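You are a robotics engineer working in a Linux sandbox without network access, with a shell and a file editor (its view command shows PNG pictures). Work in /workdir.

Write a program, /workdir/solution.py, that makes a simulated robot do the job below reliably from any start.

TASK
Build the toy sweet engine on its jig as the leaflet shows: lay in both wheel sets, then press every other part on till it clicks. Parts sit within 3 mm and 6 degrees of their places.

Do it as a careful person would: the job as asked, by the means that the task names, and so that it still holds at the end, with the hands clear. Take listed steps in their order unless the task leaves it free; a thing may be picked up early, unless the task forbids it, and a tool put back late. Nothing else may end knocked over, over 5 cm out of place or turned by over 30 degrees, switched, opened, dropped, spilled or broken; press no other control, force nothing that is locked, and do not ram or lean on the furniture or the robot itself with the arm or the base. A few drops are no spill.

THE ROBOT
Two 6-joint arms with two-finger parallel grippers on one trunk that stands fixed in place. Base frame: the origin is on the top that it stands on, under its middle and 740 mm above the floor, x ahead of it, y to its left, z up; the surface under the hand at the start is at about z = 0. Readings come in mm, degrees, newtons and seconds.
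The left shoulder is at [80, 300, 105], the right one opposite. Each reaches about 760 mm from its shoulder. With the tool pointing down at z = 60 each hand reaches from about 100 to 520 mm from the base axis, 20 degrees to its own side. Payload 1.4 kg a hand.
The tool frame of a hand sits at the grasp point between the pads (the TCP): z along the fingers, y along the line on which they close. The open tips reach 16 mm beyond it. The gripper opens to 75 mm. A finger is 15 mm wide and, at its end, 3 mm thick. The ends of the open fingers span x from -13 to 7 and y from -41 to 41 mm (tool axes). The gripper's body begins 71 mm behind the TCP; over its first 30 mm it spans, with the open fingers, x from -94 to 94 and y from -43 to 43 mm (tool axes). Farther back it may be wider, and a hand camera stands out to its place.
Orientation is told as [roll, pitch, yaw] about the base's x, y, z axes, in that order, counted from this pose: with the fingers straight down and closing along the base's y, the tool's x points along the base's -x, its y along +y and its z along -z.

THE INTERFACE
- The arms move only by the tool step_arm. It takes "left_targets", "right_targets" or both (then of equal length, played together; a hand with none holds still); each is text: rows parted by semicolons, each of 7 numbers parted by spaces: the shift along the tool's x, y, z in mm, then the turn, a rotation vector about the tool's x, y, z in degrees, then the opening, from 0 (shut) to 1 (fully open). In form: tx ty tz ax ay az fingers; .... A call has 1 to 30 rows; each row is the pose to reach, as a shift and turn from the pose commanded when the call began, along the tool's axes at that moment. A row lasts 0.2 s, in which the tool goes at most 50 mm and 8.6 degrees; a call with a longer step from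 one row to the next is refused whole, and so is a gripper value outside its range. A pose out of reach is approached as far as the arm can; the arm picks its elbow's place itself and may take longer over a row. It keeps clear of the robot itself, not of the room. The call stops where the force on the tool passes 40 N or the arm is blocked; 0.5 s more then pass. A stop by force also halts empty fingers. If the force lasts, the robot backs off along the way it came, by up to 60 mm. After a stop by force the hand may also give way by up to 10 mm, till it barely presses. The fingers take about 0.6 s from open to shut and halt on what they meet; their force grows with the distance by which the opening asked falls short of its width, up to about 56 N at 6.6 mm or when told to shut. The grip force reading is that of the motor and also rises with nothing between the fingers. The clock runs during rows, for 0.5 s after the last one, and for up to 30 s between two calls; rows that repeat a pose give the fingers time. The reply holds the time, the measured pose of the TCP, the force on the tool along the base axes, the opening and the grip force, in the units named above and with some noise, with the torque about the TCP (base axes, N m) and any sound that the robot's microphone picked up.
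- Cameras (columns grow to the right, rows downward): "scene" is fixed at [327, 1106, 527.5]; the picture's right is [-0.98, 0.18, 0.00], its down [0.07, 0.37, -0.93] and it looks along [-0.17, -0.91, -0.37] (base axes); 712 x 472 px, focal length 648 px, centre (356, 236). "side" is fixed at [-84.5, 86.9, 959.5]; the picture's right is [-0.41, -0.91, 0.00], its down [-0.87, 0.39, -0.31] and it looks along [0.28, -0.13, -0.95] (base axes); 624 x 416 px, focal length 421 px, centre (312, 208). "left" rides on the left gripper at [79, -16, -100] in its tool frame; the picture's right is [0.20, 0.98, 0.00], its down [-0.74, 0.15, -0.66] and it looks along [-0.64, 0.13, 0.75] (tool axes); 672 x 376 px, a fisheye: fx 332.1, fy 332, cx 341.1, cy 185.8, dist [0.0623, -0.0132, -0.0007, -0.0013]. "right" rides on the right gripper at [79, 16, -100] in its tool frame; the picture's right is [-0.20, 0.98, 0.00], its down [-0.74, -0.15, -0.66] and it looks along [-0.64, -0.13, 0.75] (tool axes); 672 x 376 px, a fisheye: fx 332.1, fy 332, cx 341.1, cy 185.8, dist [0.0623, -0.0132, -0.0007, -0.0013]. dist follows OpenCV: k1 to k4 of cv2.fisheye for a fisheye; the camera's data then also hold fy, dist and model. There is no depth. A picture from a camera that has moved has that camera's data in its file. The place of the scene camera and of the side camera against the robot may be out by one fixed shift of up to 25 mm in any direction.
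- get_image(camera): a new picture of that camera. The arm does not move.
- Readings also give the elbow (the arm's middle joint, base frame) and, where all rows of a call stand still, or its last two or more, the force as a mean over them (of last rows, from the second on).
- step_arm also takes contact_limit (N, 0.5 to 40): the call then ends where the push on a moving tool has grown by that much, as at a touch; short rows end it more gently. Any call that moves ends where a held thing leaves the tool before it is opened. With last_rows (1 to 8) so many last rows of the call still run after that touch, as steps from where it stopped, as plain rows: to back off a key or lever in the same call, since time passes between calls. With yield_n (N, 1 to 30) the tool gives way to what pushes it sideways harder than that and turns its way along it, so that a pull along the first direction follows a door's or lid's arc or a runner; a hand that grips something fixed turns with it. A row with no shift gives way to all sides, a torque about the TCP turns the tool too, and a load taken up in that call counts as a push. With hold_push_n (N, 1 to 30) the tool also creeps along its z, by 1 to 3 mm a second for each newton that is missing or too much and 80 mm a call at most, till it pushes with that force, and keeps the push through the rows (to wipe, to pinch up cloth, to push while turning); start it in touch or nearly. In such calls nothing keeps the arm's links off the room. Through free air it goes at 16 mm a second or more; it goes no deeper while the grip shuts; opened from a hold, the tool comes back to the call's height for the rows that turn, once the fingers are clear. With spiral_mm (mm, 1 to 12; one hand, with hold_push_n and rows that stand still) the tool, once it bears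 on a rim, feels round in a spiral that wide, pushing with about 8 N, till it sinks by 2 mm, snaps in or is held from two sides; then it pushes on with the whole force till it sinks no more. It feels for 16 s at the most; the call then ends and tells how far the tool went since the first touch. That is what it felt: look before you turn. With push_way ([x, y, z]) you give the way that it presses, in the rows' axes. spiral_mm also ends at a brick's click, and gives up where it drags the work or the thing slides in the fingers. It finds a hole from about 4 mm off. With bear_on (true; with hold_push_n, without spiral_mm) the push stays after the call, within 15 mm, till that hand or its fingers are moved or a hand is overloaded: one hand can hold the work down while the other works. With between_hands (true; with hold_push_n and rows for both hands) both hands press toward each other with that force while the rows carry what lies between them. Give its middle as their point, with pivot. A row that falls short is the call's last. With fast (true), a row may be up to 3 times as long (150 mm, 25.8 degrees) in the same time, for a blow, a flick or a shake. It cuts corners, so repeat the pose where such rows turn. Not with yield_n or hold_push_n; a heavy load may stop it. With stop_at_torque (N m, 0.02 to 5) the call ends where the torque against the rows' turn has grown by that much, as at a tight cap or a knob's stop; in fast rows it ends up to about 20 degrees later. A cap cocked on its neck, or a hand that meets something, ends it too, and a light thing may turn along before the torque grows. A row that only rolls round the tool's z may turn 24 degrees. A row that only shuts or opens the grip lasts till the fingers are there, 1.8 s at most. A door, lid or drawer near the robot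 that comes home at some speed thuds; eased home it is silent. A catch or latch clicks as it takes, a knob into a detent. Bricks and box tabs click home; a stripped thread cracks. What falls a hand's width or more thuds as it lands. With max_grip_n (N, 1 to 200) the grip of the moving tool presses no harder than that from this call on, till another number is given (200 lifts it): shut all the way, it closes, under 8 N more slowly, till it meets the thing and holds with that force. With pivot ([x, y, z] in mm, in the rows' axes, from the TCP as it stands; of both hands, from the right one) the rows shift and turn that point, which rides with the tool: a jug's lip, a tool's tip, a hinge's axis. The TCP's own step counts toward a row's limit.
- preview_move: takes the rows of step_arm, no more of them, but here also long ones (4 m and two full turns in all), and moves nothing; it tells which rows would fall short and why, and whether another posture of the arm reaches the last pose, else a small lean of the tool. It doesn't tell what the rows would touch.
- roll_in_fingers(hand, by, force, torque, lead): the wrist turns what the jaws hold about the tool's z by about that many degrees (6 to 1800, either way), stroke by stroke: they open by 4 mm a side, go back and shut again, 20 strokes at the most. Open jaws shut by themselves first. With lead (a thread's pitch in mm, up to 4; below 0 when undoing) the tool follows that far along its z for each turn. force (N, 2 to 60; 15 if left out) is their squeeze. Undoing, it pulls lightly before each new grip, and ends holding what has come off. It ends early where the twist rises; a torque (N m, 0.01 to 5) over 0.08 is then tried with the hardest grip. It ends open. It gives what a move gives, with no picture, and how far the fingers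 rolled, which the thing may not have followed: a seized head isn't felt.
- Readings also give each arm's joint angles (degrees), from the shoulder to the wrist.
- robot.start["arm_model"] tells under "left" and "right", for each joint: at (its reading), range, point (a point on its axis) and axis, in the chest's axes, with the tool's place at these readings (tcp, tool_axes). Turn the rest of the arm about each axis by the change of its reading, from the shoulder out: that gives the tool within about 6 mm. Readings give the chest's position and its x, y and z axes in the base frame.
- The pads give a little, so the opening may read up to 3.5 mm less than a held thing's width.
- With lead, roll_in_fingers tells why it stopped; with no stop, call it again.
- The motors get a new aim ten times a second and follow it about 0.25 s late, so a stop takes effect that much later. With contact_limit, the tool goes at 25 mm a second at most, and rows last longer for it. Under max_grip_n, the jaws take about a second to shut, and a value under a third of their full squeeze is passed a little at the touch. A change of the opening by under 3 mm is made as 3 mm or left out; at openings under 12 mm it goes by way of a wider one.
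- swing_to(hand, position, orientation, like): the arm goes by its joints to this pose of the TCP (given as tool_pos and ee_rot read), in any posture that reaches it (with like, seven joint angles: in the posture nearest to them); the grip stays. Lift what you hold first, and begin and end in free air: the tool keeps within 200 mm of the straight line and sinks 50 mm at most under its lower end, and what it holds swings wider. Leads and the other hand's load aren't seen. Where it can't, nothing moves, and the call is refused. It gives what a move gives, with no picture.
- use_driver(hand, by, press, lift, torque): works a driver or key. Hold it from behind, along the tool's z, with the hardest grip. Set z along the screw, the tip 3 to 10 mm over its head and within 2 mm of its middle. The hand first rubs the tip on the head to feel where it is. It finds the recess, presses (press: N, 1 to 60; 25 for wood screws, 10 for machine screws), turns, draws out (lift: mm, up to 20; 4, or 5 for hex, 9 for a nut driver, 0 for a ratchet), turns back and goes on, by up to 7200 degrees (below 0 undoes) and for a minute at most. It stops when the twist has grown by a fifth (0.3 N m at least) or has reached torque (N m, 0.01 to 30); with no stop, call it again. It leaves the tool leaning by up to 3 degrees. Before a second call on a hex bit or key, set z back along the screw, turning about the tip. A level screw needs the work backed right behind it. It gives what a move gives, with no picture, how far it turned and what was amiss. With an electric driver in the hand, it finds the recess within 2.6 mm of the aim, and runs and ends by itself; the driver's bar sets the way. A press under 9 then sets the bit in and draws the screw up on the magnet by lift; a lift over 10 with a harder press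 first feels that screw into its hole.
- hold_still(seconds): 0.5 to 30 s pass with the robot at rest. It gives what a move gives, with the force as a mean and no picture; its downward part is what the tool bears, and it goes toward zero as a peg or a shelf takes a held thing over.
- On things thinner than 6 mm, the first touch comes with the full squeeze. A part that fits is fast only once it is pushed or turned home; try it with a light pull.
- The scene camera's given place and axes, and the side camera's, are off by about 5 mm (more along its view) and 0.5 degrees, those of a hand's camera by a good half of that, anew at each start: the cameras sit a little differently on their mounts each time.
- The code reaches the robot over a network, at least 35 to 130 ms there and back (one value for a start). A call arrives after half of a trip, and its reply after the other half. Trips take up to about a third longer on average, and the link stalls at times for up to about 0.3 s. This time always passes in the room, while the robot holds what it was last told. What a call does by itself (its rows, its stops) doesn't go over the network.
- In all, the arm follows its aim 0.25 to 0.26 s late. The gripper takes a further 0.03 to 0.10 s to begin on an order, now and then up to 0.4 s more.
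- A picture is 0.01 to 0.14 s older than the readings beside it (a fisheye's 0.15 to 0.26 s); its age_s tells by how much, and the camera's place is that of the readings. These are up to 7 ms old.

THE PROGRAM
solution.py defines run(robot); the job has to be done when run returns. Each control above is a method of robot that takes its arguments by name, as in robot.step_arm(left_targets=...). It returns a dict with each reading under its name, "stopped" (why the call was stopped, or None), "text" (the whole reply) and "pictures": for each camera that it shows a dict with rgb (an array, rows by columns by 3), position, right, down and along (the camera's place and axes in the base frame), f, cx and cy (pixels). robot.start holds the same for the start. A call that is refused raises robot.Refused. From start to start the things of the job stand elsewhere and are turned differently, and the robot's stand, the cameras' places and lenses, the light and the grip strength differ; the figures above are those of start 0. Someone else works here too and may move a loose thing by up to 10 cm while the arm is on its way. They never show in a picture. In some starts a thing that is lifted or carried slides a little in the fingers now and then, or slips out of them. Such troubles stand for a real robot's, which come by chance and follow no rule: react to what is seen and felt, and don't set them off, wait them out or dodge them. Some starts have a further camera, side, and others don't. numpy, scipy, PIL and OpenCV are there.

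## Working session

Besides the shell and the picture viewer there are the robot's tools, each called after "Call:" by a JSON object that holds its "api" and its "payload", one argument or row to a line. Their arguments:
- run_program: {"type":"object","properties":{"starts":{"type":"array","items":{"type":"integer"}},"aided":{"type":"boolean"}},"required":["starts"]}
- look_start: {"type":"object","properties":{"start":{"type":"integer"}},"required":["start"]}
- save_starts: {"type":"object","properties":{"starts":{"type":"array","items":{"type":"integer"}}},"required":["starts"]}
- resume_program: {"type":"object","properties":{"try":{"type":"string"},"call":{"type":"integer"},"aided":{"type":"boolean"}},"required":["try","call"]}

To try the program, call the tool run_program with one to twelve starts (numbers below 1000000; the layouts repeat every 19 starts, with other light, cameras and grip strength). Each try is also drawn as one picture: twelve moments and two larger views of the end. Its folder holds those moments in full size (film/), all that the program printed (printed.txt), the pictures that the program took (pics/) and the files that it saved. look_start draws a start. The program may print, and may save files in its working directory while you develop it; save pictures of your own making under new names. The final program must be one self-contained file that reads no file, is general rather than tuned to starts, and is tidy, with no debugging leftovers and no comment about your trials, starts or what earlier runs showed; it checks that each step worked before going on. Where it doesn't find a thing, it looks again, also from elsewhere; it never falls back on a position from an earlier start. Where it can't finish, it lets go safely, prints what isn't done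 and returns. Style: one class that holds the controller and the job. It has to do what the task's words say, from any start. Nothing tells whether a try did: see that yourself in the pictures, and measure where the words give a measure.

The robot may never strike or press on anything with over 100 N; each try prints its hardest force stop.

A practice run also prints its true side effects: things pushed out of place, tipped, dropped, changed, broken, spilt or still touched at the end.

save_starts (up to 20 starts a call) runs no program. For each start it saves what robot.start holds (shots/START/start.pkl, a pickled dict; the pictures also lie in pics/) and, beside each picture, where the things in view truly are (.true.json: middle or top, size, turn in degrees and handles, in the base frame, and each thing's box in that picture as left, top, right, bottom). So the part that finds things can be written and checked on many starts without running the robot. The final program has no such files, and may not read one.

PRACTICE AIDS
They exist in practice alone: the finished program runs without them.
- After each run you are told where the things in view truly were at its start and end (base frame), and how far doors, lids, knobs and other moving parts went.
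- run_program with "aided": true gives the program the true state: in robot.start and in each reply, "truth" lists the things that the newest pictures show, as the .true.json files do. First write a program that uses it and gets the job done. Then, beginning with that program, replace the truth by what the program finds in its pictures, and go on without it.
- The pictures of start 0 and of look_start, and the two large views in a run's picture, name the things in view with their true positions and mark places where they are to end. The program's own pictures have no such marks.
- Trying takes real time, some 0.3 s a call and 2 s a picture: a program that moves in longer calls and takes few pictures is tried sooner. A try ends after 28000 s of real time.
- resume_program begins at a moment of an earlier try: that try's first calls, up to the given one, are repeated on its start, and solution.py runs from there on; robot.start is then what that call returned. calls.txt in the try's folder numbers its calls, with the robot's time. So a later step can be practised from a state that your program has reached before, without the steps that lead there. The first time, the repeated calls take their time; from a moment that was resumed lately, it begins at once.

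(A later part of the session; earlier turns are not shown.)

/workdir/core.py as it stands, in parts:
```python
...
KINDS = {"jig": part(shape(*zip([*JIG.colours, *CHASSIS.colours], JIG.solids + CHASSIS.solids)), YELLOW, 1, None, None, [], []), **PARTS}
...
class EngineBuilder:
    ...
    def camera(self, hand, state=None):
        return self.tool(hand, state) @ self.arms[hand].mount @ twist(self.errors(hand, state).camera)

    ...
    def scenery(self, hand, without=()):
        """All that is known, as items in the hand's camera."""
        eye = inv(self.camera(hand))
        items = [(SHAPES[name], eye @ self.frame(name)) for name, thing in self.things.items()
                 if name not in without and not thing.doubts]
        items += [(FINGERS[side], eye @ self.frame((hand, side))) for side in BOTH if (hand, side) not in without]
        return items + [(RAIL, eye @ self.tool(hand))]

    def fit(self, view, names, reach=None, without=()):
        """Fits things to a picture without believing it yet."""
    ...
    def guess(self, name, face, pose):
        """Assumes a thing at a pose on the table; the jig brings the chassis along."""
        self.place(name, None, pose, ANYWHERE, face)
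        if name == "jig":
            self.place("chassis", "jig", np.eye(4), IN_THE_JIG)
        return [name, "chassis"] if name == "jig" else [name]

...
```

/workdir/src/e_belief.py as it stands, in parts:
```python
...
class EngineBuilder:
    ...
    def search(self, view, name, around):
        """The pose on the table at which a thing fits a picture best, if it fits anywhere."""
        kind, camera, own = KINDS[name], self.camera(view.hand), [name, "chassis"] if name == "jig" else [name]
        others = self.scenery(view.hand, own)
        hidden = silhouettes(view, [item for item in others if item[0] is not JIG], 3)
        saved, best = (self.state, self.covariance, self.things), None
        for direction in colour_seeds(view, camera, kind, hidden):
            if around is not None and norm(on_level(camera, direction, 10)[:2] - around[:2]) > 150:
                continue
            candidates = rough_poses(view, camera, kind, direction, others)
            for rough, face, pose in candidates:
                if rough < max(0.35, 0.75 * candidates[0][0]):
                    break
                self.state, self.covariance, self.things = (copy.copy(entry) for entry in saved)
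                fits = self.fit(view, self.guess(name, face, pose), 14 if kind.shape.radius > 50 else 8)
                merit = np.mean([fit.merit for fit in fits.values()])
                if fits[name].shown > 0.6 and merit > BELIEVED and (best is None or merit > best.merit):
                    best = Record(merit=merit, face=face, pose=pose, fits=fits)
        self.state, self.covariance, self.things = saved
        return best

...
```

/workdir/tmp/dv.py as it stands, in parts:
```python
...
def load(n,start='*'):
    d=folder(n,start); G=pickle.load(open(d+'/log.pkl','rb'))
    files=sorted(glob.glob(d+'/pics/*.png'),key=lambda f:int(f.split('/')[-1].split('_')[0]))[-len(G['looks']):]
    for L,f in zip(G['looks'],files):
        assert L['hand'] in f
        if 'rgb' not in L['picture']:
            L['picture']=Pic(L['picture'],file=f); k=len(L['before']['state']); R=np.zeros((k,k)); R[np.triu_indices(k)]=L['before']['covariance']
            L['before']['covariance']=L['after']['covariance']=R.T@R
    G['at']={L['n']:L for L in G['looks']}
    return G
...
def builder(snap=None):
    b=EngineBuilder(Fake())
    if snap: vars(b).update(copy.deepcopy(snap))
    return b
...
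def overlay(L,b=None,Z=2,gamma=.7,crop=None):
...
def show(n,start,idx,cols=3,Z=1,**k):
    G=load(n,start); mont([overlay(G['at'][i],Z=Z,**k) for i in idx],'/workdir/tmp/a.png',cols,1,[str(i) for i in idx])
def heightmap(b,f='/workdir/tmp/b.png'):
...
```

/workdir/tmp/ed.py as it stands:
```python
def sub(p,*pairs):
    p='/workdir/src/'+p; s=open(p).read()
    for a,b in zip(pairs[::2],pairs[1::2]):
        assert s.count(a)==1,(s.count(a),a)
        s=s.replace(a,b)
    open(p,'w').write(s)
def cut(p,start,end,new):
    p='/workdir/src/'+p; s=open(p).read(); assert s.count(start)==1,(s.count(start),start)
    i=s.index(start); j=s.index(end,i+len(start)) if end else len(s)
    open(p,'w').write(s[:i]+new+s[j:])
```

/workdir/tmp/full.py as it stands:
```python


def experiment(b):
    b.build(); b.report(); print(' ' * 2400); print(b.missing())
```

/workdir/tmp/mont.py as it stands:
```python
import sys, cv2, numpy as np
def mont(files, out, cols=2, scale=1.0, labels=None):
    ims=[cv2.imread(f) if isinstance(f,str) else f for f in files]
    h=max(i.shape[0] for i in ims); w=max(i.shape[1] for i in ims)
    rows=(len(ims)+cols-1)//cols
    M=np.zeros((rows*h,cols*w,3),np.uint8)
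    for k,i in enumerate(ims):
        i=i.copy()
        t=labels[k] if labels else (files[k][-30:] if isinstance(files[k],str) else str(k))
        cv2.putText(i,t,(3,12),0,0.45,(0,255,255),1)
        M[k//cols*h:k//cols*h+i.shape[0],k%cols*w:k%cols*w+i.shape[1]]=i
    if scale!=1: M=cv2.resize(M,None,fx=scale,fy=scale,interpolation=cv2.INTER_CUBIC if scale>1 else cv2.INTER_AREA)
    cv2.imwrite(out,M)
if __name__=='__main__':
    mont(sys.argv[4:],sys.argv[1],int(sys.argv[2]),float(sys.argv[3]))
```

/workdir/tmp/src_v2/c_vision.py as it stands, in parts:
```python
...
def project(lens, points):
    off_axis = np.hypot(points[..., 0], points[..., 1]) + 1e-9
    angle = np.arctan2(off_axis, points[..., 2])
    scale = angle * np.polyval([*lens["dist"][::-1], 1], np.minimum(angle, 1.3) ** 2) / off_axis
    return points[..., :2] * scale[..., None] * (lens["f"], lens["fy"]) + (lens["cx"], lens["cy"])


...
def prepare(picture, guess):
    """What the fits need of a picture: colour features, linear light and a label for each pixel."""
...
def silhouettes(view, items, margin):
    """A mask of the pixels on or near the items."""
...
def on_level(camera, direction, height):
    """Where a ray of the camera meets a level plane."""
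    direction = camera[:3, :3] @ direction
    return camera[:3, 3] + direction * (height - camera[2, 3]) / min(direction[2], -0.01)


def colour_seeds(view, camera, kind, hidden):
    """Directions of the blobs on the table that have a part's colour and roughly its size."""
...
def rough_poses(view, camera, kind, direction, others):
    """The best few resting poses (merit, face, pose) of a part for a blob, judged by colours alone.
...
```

```bash
cd /workdir && OMP_NUM_THREADS=1 python3 tmp/sv.py 17 "[10]" v | cut -c1-200; grep -n "look\|FIND" runs/017_start10/printed.txt | head -22 | cut -c1-200
```

```text
1 l az -1 0.1s   walls -435.0 435.0
3 r az 1 0.1s   walls -435.0 435.0
9 l az -60 1.0s deck:0.92 boile:0.84 cab:0.80 roof:0.88 {'boiler', 'roof', 'deck', 'cab'} walls -435.0 435.0
12 l az -35 2.1s deck:0.95 boile:0.82 front:0.65 bunke:0.77 chimn:0.83 {'front wheels', 'bunker', 'chimney'} walls -435.0 435.0
15 l az -10 2.5s front:0.65 dome:0.63 {'dome'} walls -435.0 435.0
18 l az 15 0.7s dome:0.67 rear :0.74 {'rear wheels'} walls -435.0 435.0
21 l az 40 0.7s rear :0.71  walls -435.0 555.0
24 l az 65 1.2s rear :0.67  walls -435.0 665.0
27 l az 90 0.9s   walls -435.0 665.0
30 l az 115 0.7s   walls -435.0 705.0
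36 r az 60 1.3s deck:0.85 boile:0.00 cab:0.00 front:0.00 bunke:0.00 chimn:0.00 rear :0.69  walls -435.0 705.0
39 r az 35 2.5s deck:0.90 boile:0.74 cab:0.00 roof:0.00 front:0.63 bunke:0.00 chimn:0.84 dome:0.63 rear :0.64  walls -435.0 705.0
42 r az 10 2.6s deck:0.79 boile:0.73 cab:0.73 roof:0.00 bunke:0.80 chimn:0.78  walls -435.0 705.0
45 r az -16 1.3s deck:0.86 boile:0.81 cab:0.70 roof:0.57 bunke:0.72  walls -435.0 705.0
48 r az -40 1.1s deck:0.82 cab:0.65 roof:0.84  walls -525.0 705.0
51 r az -55 1.1s deck:0.90 boile:0.67 cab:0.72 roof:0.87  walls -575.0 705.0
55 r az 51 0.6s deck:0.93 boile:0.90 cab:0.81 roof:0.92 front:0.81 bunke:0.00 chimn:0.93 dome:0.82 rear :0.82  walls -575.0 705.0
59 r az 65 0.2s deck:0.95 front:0.65 dome:0.86 rear :0.62  walls -575.0 705.0
62 r az 56 0.3s boile:0.82 front:0.78 bunke:0.85 chimn:0.90 dome:0.00 rear :0.69  walls -575.0 705.0
68 l az -56 0.4s deck:0.91 boile:0.77 cab:0.84 roof:0.00 front:0.75 bunke:0.55 chimn:0.94  walls -575.0 705.0
71 l az -47 0.3s boile:0.85 front:0.79 bunke:0.74 chimn:0.89 dome:0.00 rear :0.94  walls -575.0 705.0
75 l az -74 0.3s deck:0.82 boile:0.83 cab:0.88 roof:0.88 bunke:0.93  walls -575.0 705.0
10 missing {'jig'} shift [ 1.81 -1.28] worst 3.6 walls -565.0 705.0 off [[-0.3, 0.4, -0.1, -2.3, 0.8, 1.4], [-0.4, -0.1, 0.0, 0.6, 0.6, -3.5]]

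1:  look 0 #1 l 0.1s  | new []
2:  look 1 #3 r 0.1s  | new []
3:  look 2 #9 l 1.0s deck:0.92 boile:0.84 cab:0.80 roof:0.88 | new ['deck', 'boiler', 'cab', 'roof']
4:  look 3 #12 l 1.7s deck:0.95(0.3) boile:0.82 front:0.65 bunke:0.76 chimn:0.83 | new ['front wheels', 'bunker', 'chimney']
5:  look 4 #15 l 2.5s front:0.65 dome:0.64 | new ['dome']
6:  look 5 #18 l 0.7s dome:0.67 rear :0.75 | new ['rear wheels']
7:  look 6 #21 l 0.7s rear :0.71 | new []
8:  look 7 #24 l 1.1s rear :0.68 | new []
9:  look 8 #27 l 0.9s  | new []
10:  look 9 #30 l 0.7s  | new []
11:  look 10 #36 r 1.1s deck:0.85 boile:0.00(0.0) cab:0.00(0.0) front:0.00(0.0) bunke:0.00(0.0) chimn:0.00(0.0) rear :0.68 | new []
12:  look 11 #39 r 2.5s deck:0.90 boile:0.69(0.1) cab:0.00(0.0) roof:0.00(0.0) front:0.63 bunke:0.00(0.0) chimn:0.85 dome:0.66 rear :0.63 jig:0.95 chass:0.83 | new ['jig', 'chassis']
13:  look 12 #42 r 2.4s deck:0.81 boile:0.74 cab:0.74 roof:0.00(0.0) bunke:0.80 chimn:0.80 jig:0.95(0.4) chass:0.59(0.5) | new []
14:  look 13 #45 r 1.2s deck:0.87 boile:0.81 cab:0.69 roof:0.51(0.0) bunke:0.73 jig:0.80(0.3) | new []
15:  look 14 #48 r 1.1s deck:0.82 cab:0.66 roof:0.84 jig:0.82(0.3) chass:0.81(0.1) | new []
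16:  look 15 #51 r 1.0s deck:0.90 boile:0.67(0.2) cab:0.72 roof:0.86 | new []
17:  look 16 #55 r 0.8s deck:0.93 boile:0.90 cab:0.81 roof:0.93 front:0.82 bunke:0.00(0.0) chimn:0.93(0.4) dome:0.76 rear :0.82 jig:0.90 chass:0.85 | new []
18:  look 17 #59 r 0.3s deck:0.95 front:0.68 dome:0.86 rear :0.63 jig:0.95(0.4) chass:0.82 | new []
19:  look 18 #62 r 0.4s boile:0.82(0.5) front:0.78 bunke:0.85 chimn:0.90 dome:0.00(0.0) rear :0.70(0.3) jig:0.89(0.4) chass:0.88 | new []
20:  look 19 #68 l 0.6s deck:0.92 boile:0.78(0.2) cab:0.84 roof:0.00(0.0) front:0.75 bunke:0.56 chimn:0.94 jig:0.90(0.3) chass:0.83 | new []
21:  look 20 #71 l 0.4s boile:0.86 front:0.80 bunke:0.73 chimn:0.89 dome:0.00(0.0) rear :0.93(0.0) jig:0.81(0.5) chass:0.93 | new []
22:  look 21 #75 l 0.6s deck:0.83(0.0) boile:0.83 cab:0.89 roof:0.90 bunke:0.93(0.5) jig:0.96 chass:0.74 | new []
```

```bash
cd /workdir && sed -n '/^def colour_seeds/,$p' src/c_vision.py && cat > tmp/t.py <<'E'
from dv import *
G=load(17,10); ims=[]
for n in (9,12,36,39,42,55):
    L=G['at'][n]; b=builder(L['after']); b.things.pop('jig',0); b.things.pop('chassis',0)
    b.covariance=G['looks'][G['looks'].index(L)+1]['before']['covariance']
    V=prepare(L['picture'],None); V.hand=L['hand']; cam=b.camera(V.hand); kind=KINDS['jig']; others=b.scenery(V.hand)
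    hidden=silhouettes(V,others,3); im=overlay(L,copy.deepcopy(b),Z=1)
    for d in colour_seeds(V,cam,kind,hidden):
        c=rough_poses(V,cam,kind,d,others); cv2.circle(im,tuple(project(V.lens,d).astype(int)),6,(0,0,255),1)
        print(n,on_level(cam,d,10).round(),[(round(r,2),p[:2,3].round()) for r,f,p in c[:2]])
        if c and c[0][0]>.35:
            bb=copy.deepcopy(b); f=bb.fit(V,bb.guess('jig',0,c[0][2]),14); print('    ',{k:(round(x.merit,2),round(x.shown,2)) for k,x in f.items()})
    ims.append(im)
mont(ims,'/workdir/tmp/a.png',2,1)
E
python3 tmp/t.py
```

```text
def colour_seeds(view, camera, kind, hidden):
    """Directions of the blobs on the table that have a part's colour and roughly its size."""
    mask = cv2.morphologyEx(((view.labels == kind.colour) & ~hidden).astype(np.uint8), cv2.MORPH_OPEN, np.ones((3, 3)))
    _, _, stats, centroids = cv2.connectedComponentsWithStats(mask)
    coloured = rays(view.lens, np.argwhere(mask[::2, ::2])[:, ::-1] * 2.0)
    height, seeds = carry(kind.faces[0], kind.key)[2], []
    for area, direction in zip(stats[1:, cv2.CC_STAT_AREA], rays(view.lens, centroids[1:])):
        place = on_level(camera, direction, height)
        distance = norm(place - camera[:3, 3])
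        angle = kind.key_radius / distance
        filling = area / (np.pi * (angle * view.lens["f"]) ** 2)
        if distance > 600 or not (-30 < place[0] < 580 and abs(place[1]) < 620 and 0.03 < filling < 1.5):
            continue
        for width in (2, 1.5, 1.25, 1.25):
            middle = coloured[coloured @ direction > np.cos(width * angle)].sum(0) + 1e-6 * direction
            direction = middle / norm(middle)
        if all(direction @ other < np.cos(0.3 * angle) for other in seeds):
            seeds.append(direction)
    return seeds


def rough_poses(view, camera, kind, direction, others):
    """The best few resting poses (merit, face, pose) of a part for a blob, judged by colours alone.
    A blob with no table round it, such as a drawing on the leaflet, has none."""
    eye, height = inv(camera), carry(kind.faces[0], kind.key)[2]
    radius = 1.2 * norm(kind.shape.corners - kind.key, axis=1).max()
    middle = carry(eye, on_level(camera, direction, height))
    patch = window_round(view, middle, radius + 12, 400)
    ring, expected = patch.inside & (norm(np.cross(patch.rays, middle), axis=1) > radius), cast(others, patch.rays)[1]
    if (ring & (expected == TABLE) & (patch.labels != TABLE)).sum() > 0.6 * ring.sum():
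        return []
    patch = window_round(view, middle, radius, 900)
    behind, found = cast(others, patch.rays), []
    for number, face in enumerate(kind.faces):
        key, poses, merits = carry(face, kind.key), [], []
        for yaw in range(0, 360 // (kind.order if abs(face[2, 2]) > 0.99 else 1), 12 if radius > 60 else 20):
            pose = shift(*on_level(camera, direction, key[2])) @ turn("z", yaw) @ shift(*-key) @ face
            depth, colour, _ = cast([(kind.shape, eye @ pose)], patch.rays)
            mine = (colour == kind.colour) & (depth < behind[0]) & patch.inside
            if mine.sum() > 15:
                pose = shift(*on_level(camera, direction, key[2]) - on_level(camera, patch.rays[mine].mean(0), key[2])) @ pose
            poses.append(pose)
            merits.append(overlap(patch, (kind.shape, eye @ pose), behind)[0])
        peaks = (merits >= np.roll(merits, 1)) & (merits >= np.roll(merits, -1))
        found += [(merits[k], number, poses[k]) for k in np.flatnonzero(peaks)]
    return sorted(found, key=lambda entry: -entry[0])[:6]


12 [238.  65.  10.] [(np.float64(0.85), array([258.,  -5.])), (np.float64(0.53), array([295., 108.]))]
     {'jig': (np.float64(0.95), np.float64(0.59)), 'chassis': (np.float64(0.88), np.float64(0.9))}
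12 [580. -85.  10.] [(np.float64(0.43), array([561.,  -8.])), (np.float64(0.41), array([640., -65.]))]
     {'jig': (np.float64(0.4), np.float64(0.45)), 'chassis': (np.float64(0.1), np.float64(0.66))}
12 [566. -11.  10.] [(np.float64(0.42), array([562., -82.])), (np.float64(0.4), array([614., -52.]))]
     {'jig': (np.float64(0.37), np.float64(0.63)), 'chassis': (np.float64(0.07), np.float64(0.97))}
36 [248.  63.  10.] [(np.float64(0.81), array([250., -12.])), (np.float64(0.41), array([301., 103.]))]
     {'jig': (np.float64(0.81), np.float64(0.37)), 'chassis': (np.float64(0.82), np.float64(0.46))}
39 [245.  63.  10.] [(np.float64(0.95), array([251., -14.])), (np.float64(0.6), array([220., 129.]))]
     {'jig': (np.float64(0.95), np.float64(0.6)), 'chassis': (np.float64(0.83), np.float64(0.95))}
39 [498. 150.  10.] [(np.float64(0.54), array([537.,  90.])), (np.float64(0.5), array([547., 187.]))]
     {'jig': (np.float64(0.21), np.float64(0.67)), 'chassis': (np.float64(0.12), np.float64(0.97))}
39 [574. 144.  10.] [(np.float64(0.46), array([539.,  68.])), (np.float64(0.44), array([610.,  84.]))]
     {'jig': (np.float64(0.18), np.float64(0.72)), 'chassis': (np.float64(0.07), np.float64(0.95))}
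39 [559.  -5.  10.] [(np.float64(0.5), array([540.,  67.])), (np.float64(0.5), array([607.,  37.]))]
     {'jig': (np.float64(0.49), np.float64(0.63)), 'chassis': (np.float64(0.11), np.float64(0.97))}
42 [555.   2.  10.] [(np.float64(0.47), array([605., -45.])), (np.float64(0.46), array([554., -74.]))]
     {'jig': (np.float64(0.13), np.float64(0.67)), 'chassis': (np.float64(0.11), np.float64(0.97))}
42 [566. -72.  10.] [(np.float64(0.41), array([549.,  -1.])), (np.float64(0.4), array([628., -58.]))]
     {'jig': (np.float64(0.36), np.float64(0.49)), 'chassis': (np.float64(0.2), np.float64(0.79))}
55 [246.  61.  10.] [(np.float64(0.97), array([250., -13.])), (np.float64(0.54), array([206., 123.]))]
     {'jig': (np.float64(0.9), np.float64(0.56)), 'chassis': (np.float64(0.86), np.float64(0.99))}
```

View /workdir/tmp/a.png

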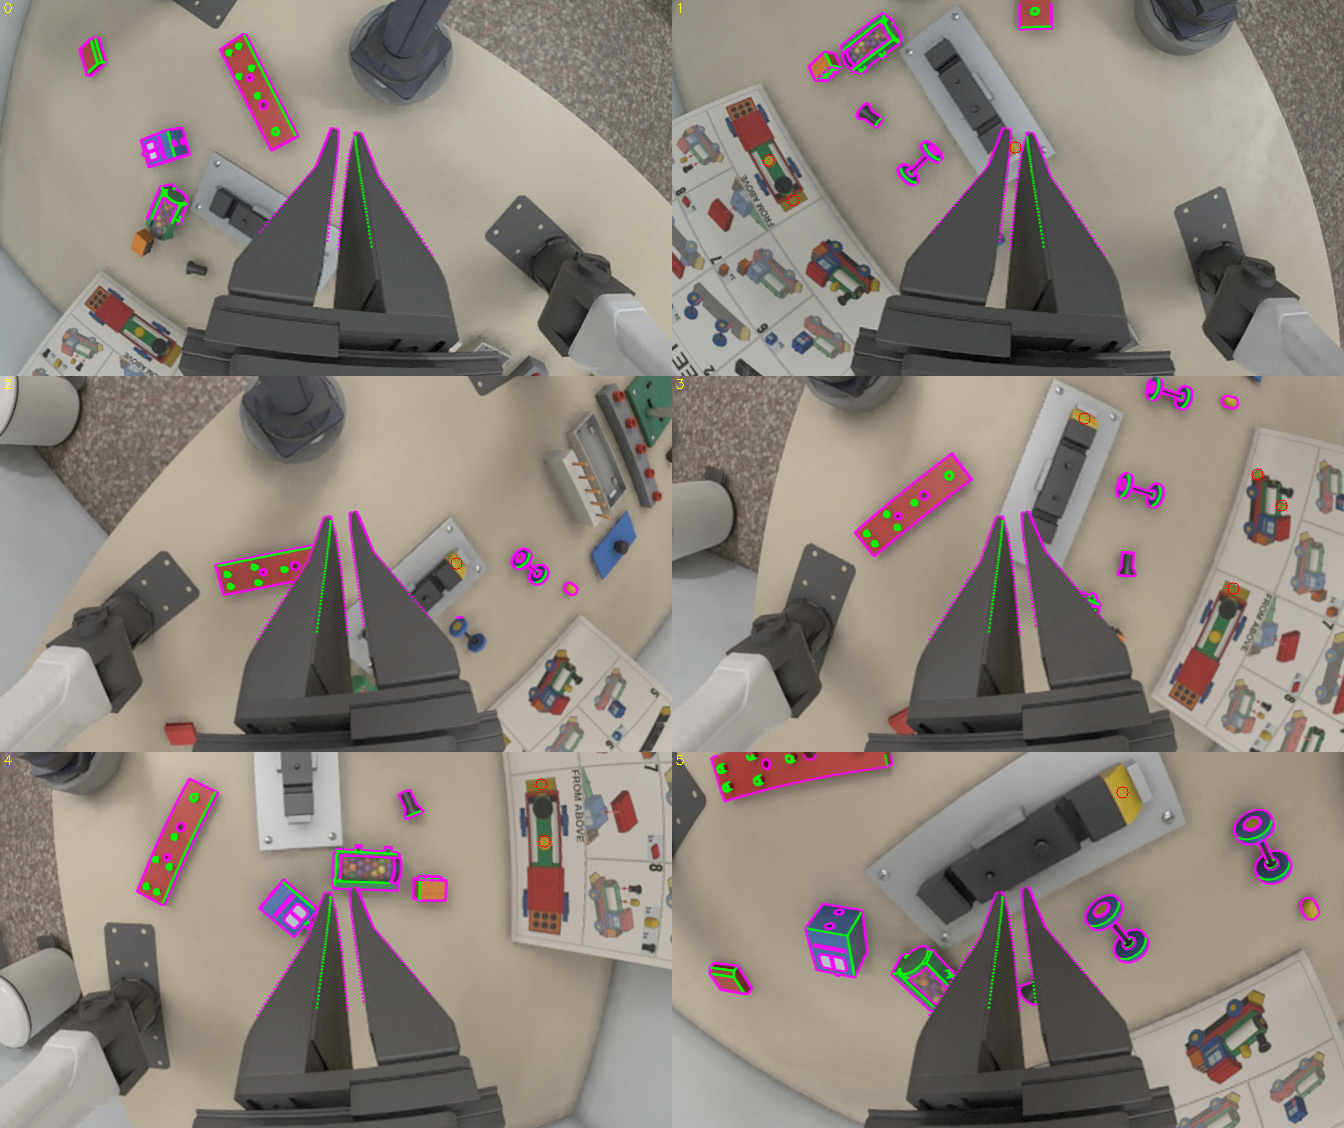

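```bash
cd /workdir && cat > tmp/p.py <<'E'
from ed import *
sub('e_belief.py',"""                merit = np.mean([fit.merit for fit in fits.values()])
                if fits[name].shown > 0.6 and""","""                merit, shown = np.mean([(fit.merit, fit.shown) for fit in fits.values()], 0)
                if shown > 0.6 and""")
E
cd tmp && python3 p.py && cd .. && ./mk.sh tmp/full.py && OMP_NUM_THREADS=1 python3 tmp/sv.py 17 "[10,3]"; rm -rf runs/00[2-9]_start*/film runs/01[0-5]_start*/film
```

```text
10 missing set() shift [ 3.22 -1.42] worst 3.8 walls -575.0 705.0 off [[-0.3, 0.4, -0.1, -2.3, 0.9, 1.5], [-0.4, 0.1, -0.1, 0.7, 0.7, -3.3]]
3 missing set() shift [ 2.1  -0.33] worst 1.8 walls -545.0 705.0 off [[-0.1, 0.3, -0.1, -0.7, -1.3, -3.3], [-0.3, 0.3, -0.1, -1.1, -1.9, -1.9]]
```

Call:
{"api": "run_program", "payload": {
  "starts": [0,1,2,7,11,12,13,14,15,16,17,18],
  "aided": true
}}

```text
start 0: the program ran to its end; ended at 217 s after 141 calls; force stops 0; side effects: none; picture: runs/018_start0/film.png
truly, at the start (base frame, mm): wheel set middle [170.0, 264.0, 14.0], turned -50.0 degrees; wheel set middle [294.0, 253.0, 14.0], turned -99.0 degrees; engine deck middle [365.0, -13.0, 8.0], turned -77.0 degrees; sweet-filled boiler middle [365.0, 306.0, 15.0], turned -95.0 degrees; engine cab middle [215.0, -221.0, 16.0], turned 148.0 degrees; cab roof middle [368.0, -257.0, 7.0], turned 53.0 degrees; coal bunker middle [182.0, -45.0, 11.0], turned -162.0 degrees; engine chimney middle [109.0, 126.0, 9.0], turned -109.0 degrees; steam dome middle [175.0, 195.0, 8.0], turned -46.0 degrees; hopper lid middle [356.0, 415.0, 15.0], turned -78.0 degrees; straw magazine middle [223.0, 346.0, 32.0], turned 12.0 degrees; spill pan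 middle [217.0, 422.0, 9.0], turned 12.0 degrees; filling nozzle middle [320.0, 525.0, 20.0], turned -78.0 degrees; filling nozzle middle [275.0, 516.0, 20.0], turned -78.0 degrees; filling nozzle middle [230.0, 506.0, 20.0], turned -78.0 degrees; engine chassis middle [234.0, 80.0, 24.0], turned -78.0 degrees
truly, at the end (base frame, mm): wheel set middle [170.0, 264.0, 14.0], turned -50.0 degrees; wheel set middle [294.0, 253.0, 14.0], turned -99.0 degrees; engine deck middle [365.0, -13.0, 8.0], turned -77.0 degrees; sweet-filled boiler middle [365.0, 306.0, 15.0], turned -95.0 degrees; engine cab middle [215.0, -221.0, 16.0], turned 148.0 degrees; cab roof middle [368.0, -257.0, 7.0], turned 53.0 degrees; coal bunker middle [182.0, -45.0, 11.0], turned -162.0 degrees; engine chimney middle [109.0, 126.0, 9.0], turned -109.0 degrees; steam dome middle [275.0, -120.0, 8.0], turned 29.0 degrees; straw magazine middle [223.0, 346.0, 32.0], turned 12.0 degrees; spill pan middle [217.0, 422.0, 9.0], turned 12.0 degrees; filling nozzle middle [230.0, 506.0, 20.0], turned -78.0 degrees; filling nozzle middle [185.0, 496.0, 20.0], turned -78.0 degrees; filling nozzle middle [275.0, 516.0, 20.0], turned -78.0 degrees; filling nozzle middle [140.0, 487.0, 20.0], turned -78.0 degrees; hopper lid middle [356.0, 415.0, 15.0], turned -78.0 degrees
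                                                                                                                                                                                                                                                                                                                                                                                                                                                                                                                                                                                                                                                                                                                                                                                                                                                                                                                                                                                                                                                                                                                                                                                                                                                                                                                                                                                                                                                                                                                                                                                                                                                                                                                                                                                                                                                                                                                                                                                 
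['front wheels', 'rear wheels', 'deck', 'boiler', 'cab', 'bunker', 'roof', 'chimney', 'dome']
calls 141 pictures 24 real 316s cpu 60s
NOTES ['#55 front wheels: the way there is barred', '#61 room front wheels', '#71 dome: it is not where it was', '#73 room front wheels', '#79 dome: the way there is barred', '#80 room front wheels', '#86 dome: it lies otherwise than planned', '#88 room front wheels', '#94 dome: the way there is barred', '#95 room front wheels', '#97 dome: the way there is barred', '#98 room front wheels', '#100 dome: the way there is barred', '#101 room front wheels'] []

start 1: the program ran to its end; ended at 1101 s after 713 calls; force stops 0; side effects: none; picture: runs/018_start1/film.png
truly, at the start (base frame, mm): wheel set middle [122.0, 94.0, 14.0], turned -59.0 degrees; wheel set middle [376.0, 29.0, 14.0], turned -114.0 degrees; engine deck middle [383.0, -88.0, 8.0], turned -111.0 degrees; sweet-filled boiler middle [480.0, -247.0, 15.0], turned -145.0 degrees; engine cab middle [99.0, 18.0, 16.0], turned 70.0 degrees; cab roof middle [156.0, -66.0, 7.0], turned -144.0 degrees; coal bunker middle [278.0, -229.0, 11.0], turned 41.0 degrees; engine chimney middle [157.0, -159.0, 9.0], turned -125.0 degrees; steam dome middle [308.0, -155.0, 8.0], turned -1.0 degrees; hopper lid middle [396.0, 315.0, 15.0], turned -79.0 degrees; filling nozzle middle [362.0, 426.0, 20.0], turned -79.0 degrees; straw magazine middle [261.0, 249.0, 32.0], turned 11.0 degrees; filling nozzle middle [317.0, 417.0, 20.0], turned -79.0 degrees; spill pan middle [257.0, 324.0, 9.0], turned 11.0 degrees; filling nozzle middle [271.0, 409.0, 20.0], turned -79.0 degrees; nozzle drying block middle [271.0, 409.0, 12.0], turned 11.0 degrees
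truly, at the end (base frame, mm): wheel set middle [275.0, -65.0, 21.0], turned -80.0 degrees; wheel set middle [260.0, 15.0, 21.0], turned 101.0 degrees; engine deck middle [267.0, -25.0, 36.0], turned -79.0 degrees; sweet-filled boiler middle [261.0, 5.0, 60.0], turned -80.0 degrees; engine cab middle [99.0, 18.0, 16.0], turned 70.0 degrees; cab roof middle [156.0, -66.0, 7.0], turned -144.0 degrees; coal bunker middle [278.0, -229.0, 11.0], turned 41.0 degrees; engine chimney middle [157.0, -159.0, 9.0], turned -125.0 degrees; steam dome middle [308.0, -155.0, 8.0], turned -1.0 degrees; filling nozzle middle [181.0, 392.0, 20.0], turned -79.0 degrees; filling nozzle middle [317.0, 417.0, 20.0], turned -79.0 degrees; nozzle drying block middle [271.0, 409.0, 12.0], turned 11.0 degrees; spill pan middle [257.0, 324.0, 9.0], turned 11.0 degrees; straw magazine middle [261.0, 249.0, 32.0], turned 11.0 degrees; filling nozzle middle [362.0, 426.0, 20.0], turned -79.0 degrees; hopper lid middle [396.0, 315.0, 15.0], turned -79.0 degrees
                                                                                                                                                                                                                                                                                                                                                                                                                                                                                                                                                                                                                                                                                                                                                                                                                                                                                                                                                                                                                                                                                                                                                                                                                                                                                                                                                                                                    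                                                                                                                                                                                                                                                                                                                                                                                                                                                                                                                                                                                                                                                                                                                                                               
['cab', 'bunker', 'roof', 'chimney', 'dome']
calls 713 pictures 188 real 1142s cpu 191s
NOTES ['#51 front wheels: it lies otherwise than planned', '#59 front wheels: the way there is barred', '#298 deck: it does not go home', '#508 find cab', '#539 room cab', '#553 room cab', '#569 room cab', '#584 room cab', '#598 room cab', '#612 room cab', '#626 room cab', '#640 room cab', '#654 room cab', '#668 room cab'] []

start 2: the program ran to its end; ended at 671 s after 522 calls; force stops 0; side effects: none; picture: runs/018_start2/film.png
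truly, at the start (base frame, mm): wheel set middle [159.0, 190.0, 14.0], turned -93.0 degrees; wheel set middle [285.0, 221.0, 14.0], turned -91.0 degrees; engine deck middle [389.0, -10.0, 8.0], turned -75.0 degrees; sweet-filled boiler middle [385.0, -175.0, 15.0], turned 121.0 degrees; engine cab middle [170.0, -148.0, 16.0], turned 80.0 degrees; cab roof middle [256.0, -206.0, 7.0], turned -111.0 degrees; coal bunker middle [397.0, 94.0, 11.0], turned -174.0 degrees; engine chimney middle [163.0, 97.0, 9.0], turned -116.0 degrees; steam dome middle [291.0, -149.0, 8.0], turned 0.0 degrees; hopper lid middle [414.0, 340.0, 15.0], turned -89.0 degrees; straw magazine middle [269.0, 298.0, 32.0], turned 1.0 degrees; spill pan middle [278.0, 373.0, 9.0], turned 1.0 degrees; filling nozzle middle [399.0, 454.0, 20.0], turned -89.0 degrees; filling nozzle middle [353.0, 454.0, 20.0], turned -89.0 degrees; filling nozzle middle [307.0, 453.0, 20.0], turned -89.0 degrees; nozzle drying block middle [307.0, 453.0, 12.0], turned 1.0 degrees
truly, at the end (base frame, mm): wheel set middle [227.0, 66.0, 21.0], turned -90.0 degrees; wheel set middle [229.0, -13.0, 21.0], turned -89.0 degrees; engine deck middle [228.0, 27.0, 36.0], turned -89.0 degrees; sweet-filled boiler middle [227.0, 58.0, 60.0], turned -88.0 degrees; engine cab middle [228.0, 2.0, 63.0], turned 91.0 degrees; cab roof middle [256.0, -206.0, 7.0], turned -111.0 degrees; coal bunker middle [342.0, 8.0, 13.0], turned 89.0 degrees; engine chimney middle [163.0, 97.0, 9.0], turned -116.0 degrees; steam dome middle [291.0, -149.0, 8.0], turned 0.0 degrees; straw magazine middle [269.0, 298.0, 32.0], turned 1.0 degrees; spill pan middle [278.0, 373.0, 9.0], turned 1.0 degrees; nozzle drying block middle [307.0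, 453.0, 12.0], turned 1.0 degrees; filling nozzle middle [353.0, 454.0, 20.0], turned -89.0 degrees; filling nozzle middle [399.0, 454.0, 20.0], turned -89.0 degrees; hopper lid middle [414.0, 340.0, 15.0], turned -89.0 degrees; engine chassis middle [228.0, 34.0, 24.0], turned -89.0 degrees
                                                                                                                                                                                                                                                                                                                                                                                                                                                                                                                                                                                                                                                                                                                                                                                                                                                                                                                                                                                                                                                                                                                                                                                                                                                                                                                                                                                                                                                                                                                                                                                                                                                                                                                                                                                                                                                                                                                                                                                                                                                                                                                                
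['bunker', 'roof', 'chimney', 'dome']
calls 522 pictures 134 real 789s cpu 93s
NOTES ['#50 front wheels: the way there is barred', '#284 cab: the way there is barred', '#335 bunker: the way there is barred', '#384 bunker: the way there is barred', '#417 bunker: the way there is barred', '#450 bunker: the way there is barred', '#453 bunker: the way there is barred', '#487 bunker: the way there is barred', '#490 bunker: the way there is barred'] []

start 7: the program ran to its end; ended at 201 s after 158 calls; force stops 0; side effects: none; picture: runs/018_start7/film.png
truly, at the start (base frame, mm): wheel set middle [162.0, 235.0, 14.0], turned -106.0 degrees; wheel set middle [420.0, 258.0, 14.0], turned -68.0 degrees; engine deck middle [296.0, -94.0, 8.0], turned 96.0 degrees; sweet-filled boiler middle [144.0, -99.0, 15.0], turned 159.0 degrees; engine cab middle [357.0, 33.0, 16.0], turned -92.0 degrees; cab roof middle [145.0, 10.0, 7.0], turned 83.0 degrees; coal bunker middle [261.0, -203.0, 11.0], turned 121.0 degrees; engine chimney middle [325.0, 161.0, 9.0], turned 70.0 degrees; steam dome middle [150.0, 186.0, 8.0], turned 175.0 degrees; straw magazine middle [328.0, 370.0, 32.0], turned -5.0 degrees; hopper lid middle [476.0, 398.0, 15.0], turned -95.0 degrees; spill pan middle [344.0, 444.0, 9.0], turned -5.0 degrees; filling nozzle middle [426.0, 518.0, 20.0], turned -95.0 degrees; filling nozzle middle [381.0, 521.0, 20.0], turned -95.0 degrees; engine chassis middle [262.0, 112.0, 24.0], turned -95.0 degrees; filling nozzle middle [472.0, 514.0, 20.0], turned -95.0 degrees
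truly, at the end (base frame, mm): wheel set middle [265.0, 144.0, 21.0], turned -96.0 degrees; wheel set middle [420.0, 258.0, 14.0], turned -68.0 degrees; engine deck middle [296.0, -94.0, 8.0], turned 96.0 degrees; sweet-filled boiler middle [144.0, -99.0, 15.0], turned 159.0 degrees; engine cab middle [357.0, 33.0, 16.0], turned -92.0 degrees; cab roof middle [145.0, 10.0, 7.0], turned 83.0 degrees; coal bunker middle [261.0, -203.0, 11.0], turned 121.0 degrees; engine chimney middle [325.0, 161.0, 9.0], turned 70.0 degrees; steam dome middle [150.0, 186.0, 8.0], turned 175.0 degrees; straw magazine middle [328.0, 370.0, 32.0], turned -5.0 degrees; filling nozzle middle [289.0, 529.0, 20.0], turned -95.0 degrees; spill pan middle [344.0, 444.0, 9.0], turned -5.0 degrees; filling nozzle middle [335.0, 525.0, 20.0], turned -95.0 degrees; filling nozzle middle [381.0, 521.0, 20.0], turned -95.0 degrees; nozzle drying block middle [381.0, 521.0, 12.0], turned -5.0 degrees; filling nozzle middle [426.0, 518.0, 20.0], turned -95.0 degrees
                                                                                                                                                                                                                                                                                                                                                                                                                                                                                                                                                                                                                                                                                                                                                                                                                                                                                                                                                                                                                                                                                                                                                                                                                                                                                                                                                                                                  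                                                                                                                                                                                                                                                                                                                                                                                                                                                             
['rear wheels', 'deck', 'boiler', 'cab', 'bunker', 'roof', 'chimney', 'dome']
calls 158 pictures 28 real 262s cpu 35s
NOTES ['#68 front wheels: the arm is held up', '#123 rear wheels: the way there is barred', '#126 rear wheels: the way there is barred', '#129 rear wheels: the way there is barred', '#132 rear wheels: the way there is barred', '#135 rear wheels: the way there is barred', '#138 rear wheels: the way there is barred', '#141 rear wheels: the way there is barred', '#144 rear wheels: the way there is barred', '#147 rear wheels: the way there is barred', '#150 rear wheels: the way there is barred', '#153 rear wheels: the way there is barred', '#156 rear wheels: the way there is barred'] []

start 11: the program ran to its end; ended at 588 s after 283 calls; force stops 0; side effects: none; picture: runs/018_start11/film.png
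truly, at the start (base frame, mm): wheel set middle [157.0, 149.0, 14.0], turned -123.0 degrees; wheel set middle [295.0, 178.0, 14.0], turned -80.0 degrees; engine deck middle [271.0, -169.0, 8.0], turned -4.0 degrees; sweet-filled boiler middle [22.0, -123.0, 15.0], turned 141.0 degrees; engine cab middle [104.0, 35.0, 16.0], turned 74.0 degrees; cab roof middle [333.0, -258.0, 7.0], turned 121.0 degrees; coal bunker middle [257.0, -229.0, 11.0], turned -50.0 degrees; engine chimney middle [237.0, -336.0, 9.0], turned 121.0 degrees; steam dome middle [137.0, -91.0, 8.0], turned 72.0 degrees; spill pan middle [369.0, 312.0, 9.0], turned -10.0 degrees; straw magazine middle [347.0, 240.0, 32.0], turned -10.0 degrees; filling nozzle middle [412.0, 386.0, 20.0], turned -100.0 degrees; filling nozzle middle [367.0, 394.0, 20.0], turned -100.0 degrees; nozzle drying block middle [412.0, 386.0, 12.0], turned -10.0 degrees; hopper lid middle [497.0, 255.0, 15.0], turned -100.0 degrees; filling nozzle middle [503.0, 371.0, 20.0], turned -100.0 degrees
truly, at the end (base frame, mm): wheel set middle [263.0, 22.0, 21.0], turned -100.0 degrees; wheel set middle [393.0, 163.0, 14.0], turned 19.0 degrees; engine deck middle [271.0, -169.0, 8.0], turned -4.0 degrees; sweet-filled boiler middle [22.0, -123.0, 15.0], turned 141.0 degrees; engine cab middle [104.0, 35.0, 16.0], turned 74.0 degrees; cab roof middle [333.0, -258.0, 7.0], turned 121.0 degrees; coal bunker middle [257.0, -229.0, 11.0], turned -50.0 degrees; engine chimney middle [237.0, -336.0, 9.0], turned 121.0 degrees; steam dome middle [137.0, -91.0, 8.0], turned 72.0 degrees; filling nozzle middle [367.0, 394.0, 20.0], turned -100.0 degrees; straw magazine middle [347.0, 240.0, 32.0], turned -10.0 degrees; filling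 nozzle middle [412.0, 386.0, 20.0], turned -100.0 degrees; spill pan middle [369.0, 312.0, 9.0], turned -10.0 degrees; nozzle drying block middle [412.0, 386.0, 12.0], turned -10.0 degrees; filling nozzle middle [458.0, 378.0, 20.0], turned -100.0 degrees; filling nozzle middle [503.0, 371.0, 20.0], turned -100.0 degrees
                                                                                                                                                                                                                                                                                                                                                                                                                                                                                                                                                                                                                                                                                                                                                                                                                                                                                                                                                                                                                                                                                                                                                                                                                                                                                                                                                                                                                                                                                                                                                                                                                                                                                                                                                                                                                                                                                                                                                                                                                                                                                 
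['rear wheels', 'deck', 'boiler', 'cab', 'bunker', 'roof', 'chimney', 'dome']
calls 283 pictures 65 real 614s cpu 109s
NOTES ['#92 rear wheels: it lies otherwise than planned', '#99 rear wheels: it is not where it was', '#101 find rear wheels', '#132 room rear wheels', '#144 room rear wheels', '#159 room rear wheels', '#174 room rear wheels', '#189 room rear wheels', '#204 room rear wheels', '#219 room rear wheels', '#234 room rear wheels', '#249 room rear wheels', '#264 room rear wheels'] []

start 12: the program ran to its end; ended at 939 s after 715 calls; force stops 0; side effects: none; picture: runs/018_start12/film.png
truly, at the start (base frame, mm): wheel set middle [189.0, 221.0, 14.0], turned -83.0 degrees; wheel set middle [371.0, 170.0, 14.0], turned -63.0 degrees; engine deck middle [326.0, -51.0, 8.0], turned -65.0 degrees; sweet-filled boiler middle [133.0, -54.0, 15.0], turned 152.0 degrees; engine cab middle [183.0, -193.0, 16.0], turned -163.0 degrees; cab roof middle [84.0, -141.0, 7.0], turned -146.0 degrees; coal bunker middle [178.0, 166.0, 11.0], turned -16.0 degrees; engine chimney middle [302.0, 176.0, 9.0], turned 11.0 degrees; steam dome middle [372.0, 92.0, 8.0], turned -88.0 degrees; straw magazine middle [331.0, 285.0, 32.0], turned -11.0 degrees; spill pan middle [355.0, 357.0, 9.0], turned -11.0 degrees; hopper lid middle [481.0, 297.0, 15.0], turned -101.0 degrees; filling nozzle middle [445.0, 421.0, 20.0], turned -101.0 degrees; filling nozzle middle [400.0, 430.0, 20.0], turned -101.0 degrees; nozzle drying block middle [400.0, 430.0, 12.0], turned -11.0 degrees; filling nozzle middle [355.0, 438.0, 20.0], turned -101.0 degrees
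truly, at the end (base frame, mm): wheel set middle [244.0, 68.0, 21.0], turned -100.0 degrees; wheel set middle [229.0, -10.0, 21.0], turned 80.0 degrees; engine deck middle [236.0, 29.0, 36.0], turned -101.0 degrees; sweet-filled boiler middle [241.0, 59.0, 60.0], turned -101.0 degrees; engine cab middle [231.0, 4.0, 63.0], turned -100.0 degrees; cab roof middle [84.0, -141.0, 7.0], turned -146.0 degrees; coal bunker middle [350.0, 28.0, 13.0], turned -90.0 degrees; engine chimney middle [302.0, 176.0, 9.0], turned 11.0 degrees; steam dome middle [372.0, 92.0, 8.0], turned -88.0 degrees; filling nozzle middle [310.0, 447.0, 20.0], turned -101.0 degrees; filling nozzle middle [355.0, 438.0, 20.0], turned -101.0 degrees; straw magazine middle [331.0, 285.0, 32.0], turned -11.0 degrees; spill pan middle [355.0, 357.0, 9.0], turned -11.0 degrees; filling nozzle middle [400.0, 430.0, 20.0], turned -101.0 degrees; nozzle drying block middle [400.0, 430.0, 12.0], turned -11.0 degrees; hopper lid middle [481.0, 297.0, 15.0], turned -101.0 degrees
                                                                                                                                                                                                                                                                                                                                                                                                                                                                                                                                                                                                                                                                                                                                                                                                                                                                                                                                                                                                                                                                                                                                                                                                                                                                                                                                                                                              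                                                                                                                                                                                                                                                                                                                                                                                                                                                                                                                                                               
['bunker', 'roof', 'chimney', 'dome']
calls 715 pictures 179 real 1059s cpu 137s
NOTES ['#252 boiler: the way there is barred', '#269 boiler: the fingers missed it', '#276 boiler: the way there is barred', '#382 cab: it lies otherwise than planned', '#407 cab: it lies otherwise than planned', '#471 cab: the way there is barred', '#573 bunker: the way there is barred', '#606 bunker: the way there is barred', '#609 bunker: the way there is barred', '#646 bunker: the way there is barred', '#678 bunker: the way there is barred', '#681 bunker: the way there is barred', '#713 bunker: the way there is barred'] []

start 13: the program ran to its end; ended at 504 s after 298 calls; force stops 0; side effects: none; picture: runs/018_start13/film.png
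truly, at the start (base frame, mm): wheel set middle [139.0, -97.0, 14.0], turned -62.0 degrees; wheel set middle [193.0, -4.0, 14.0], turned -48.0 degrees; engine deck middle [329.0, 63.0, 8.0], turned 9.0 degrees; sweet-filled boiler middle [400.0, -415.0, 15.0], turned -92.0 degrees; engine cab middle [108.0, -454.0, 16.0], turned -92.0 degrees; cab roof middle [198.0, -277.0, 7.0], turned 177.0 degrees; coal bunker middle [317.0, -316.0, 11.0], turned 119.0 degrees; engine chimney middle [391.0, -215.0, 9.0], turned -67.0 degrees; steam dome middle [139.0, -214.0, 8.0], turned -37.0 degrees; filling nozzle middle [394.0, 284.0, 20.0], turned -82.0 degrees; filling nozzle middle [348.0, 278.0, 20.0], turned -82.0 degrees; filling nozzle middle [303.0, 271.0, 20.0], turned -82.0 degrees; leaflet middle [524.0, -228.0, 133.0], turned -82.0 degrees; nozzle drying block middle [303.0, 271.0, 12.0], turned 8.0 degrees; hopper lid middle [423.0, 172.0, 15.0], turned -82.0 degrees; filling nozzle middle [257.0, 265.0, 20.0], turned -82.0 degrees
truly, at the end (base frame, mm): wheel set middle [272.0, -123.0, 21.0], turned -83.0 degrees; wheel set middle [282.0, -202.0, 21.0], turned -83.0 degrees; engine deck middle [329.0, 63.0, 8.0], turned 9.0 degrees; sweet-filled boiler middle [400.0, -415.0, 15.0], turned -92.0 degrees; engine cab middle [108.0, -454.0, 16.0], turned -92.0 degrees; cab roof middle [198.0, -277.0, 7.0], turned 177.0 degrees; coal bunker middle [317.0, -316.0, 11.0], turned 119.0 degrees; engine chimney middle [391.0, -215.0, 9.0], turned -67.0 degrees; steam dome middle [139.0, -214.0, 8.0], turned -37.0 degrees; filling nozzle middle [257.0, 265.0, 20.0], turned -82.0 degrees; filling nozzle middle [212.0, 258.0, 20.0], turned -82.0 degrees; filling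 nozzle middle [303.0, 271.0, 20.0], turned -82.0 degrees; filling nozzle middle [348.0, 278.0, 20.0], turned -82.0 degrees; nozzle drying block middle [303.0, 271.0, 12.0], turned 8.0 degrees; filling nozzle middle [394.0, 284.0, 20.0], turned -82.0 degrees; powder stirrer middle [366.0, 452.0, 12.0], turned -82.0 degrees
                                                                                                                                                                                                                                                                                                                                                                                                                                                                                                                                                                                                                                                                                                                                                                                                                                                                                                                                                                                                                                                                                                                                                                                                                                                                                                                                                                                                                                                                                                                                                                                                                                                                                                                                                                                                                                                                                                                                                                                                                                                                                                                                                    
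['deck', 'boiler', 'cab', 'bunker', 'roof', 'chimney', 'dome']
calls 298 pictures 79 real 533s cpu 73s
NOTES ['#82 rear wheels: it lies otherwise than planned', '#89 rear wheels: it lies otherwise than planned', '#139 room deck', '#152 room deck', '#165 room deck', '#178 room deck', '#191 room deck', '#204 room deck', '#217 room deck', '#230 room deck', '#243 room deck', '#256 room deck', '#269 room deck', '#282 room deck'] []

start 14: the program ran to its end; ended at 201 s after 165 calls; force stops 0; side effects: none; picture: runs/018_start14/film.png
truly, at the start (base frame, mm): wheel set middle [127.0, 163.0, 14.0], turned -85.0 degrees; wheel set middle [266.0, 196.0, 14.0], turned -72.0 degrees; engine deck middle [353.0, 52.0, 8.0], turned 85.0 degrees; sweet-filled boiler middle [110.0, -7.0, 15.0], turned -52.0 degrees; engine cab middle [241.0, -324.0, 16.0], turned 164.0 degrees; cab roof middle [244.0, -229.0, 7.0], turned 102.0 degrees; coal bunker middle [51.0, -128.0, 11.0], turned -11.0 degrees; engine chimney middle [130.0, -165.0, 9.0], turned 2.0 degrees; steam dome middle [369.0, 189.0, 8.0], turned 144.0 degrees; hopper lid middle [418.0, 318.0, 15.0], turned -90.0 degrees; straw magazine middle [273.0, 278.0, 32.0], turned 0.0 degrees; filling nozzle middle [405.0, 433.0, 20.0], turned -90.0 degrees; spill pan middle [283.0, 353.0, 9.0], turned 0.0 degrees; filling nozzle middle [359.0, 433.0, 20.0], turned -90.0 degrees; filling nozzle middle [313.0, 433.0, 20.0], turned -90.0 degrees; nozzle drying block middle [313.0, 433.0, 12.0], turned 0.0 degrees
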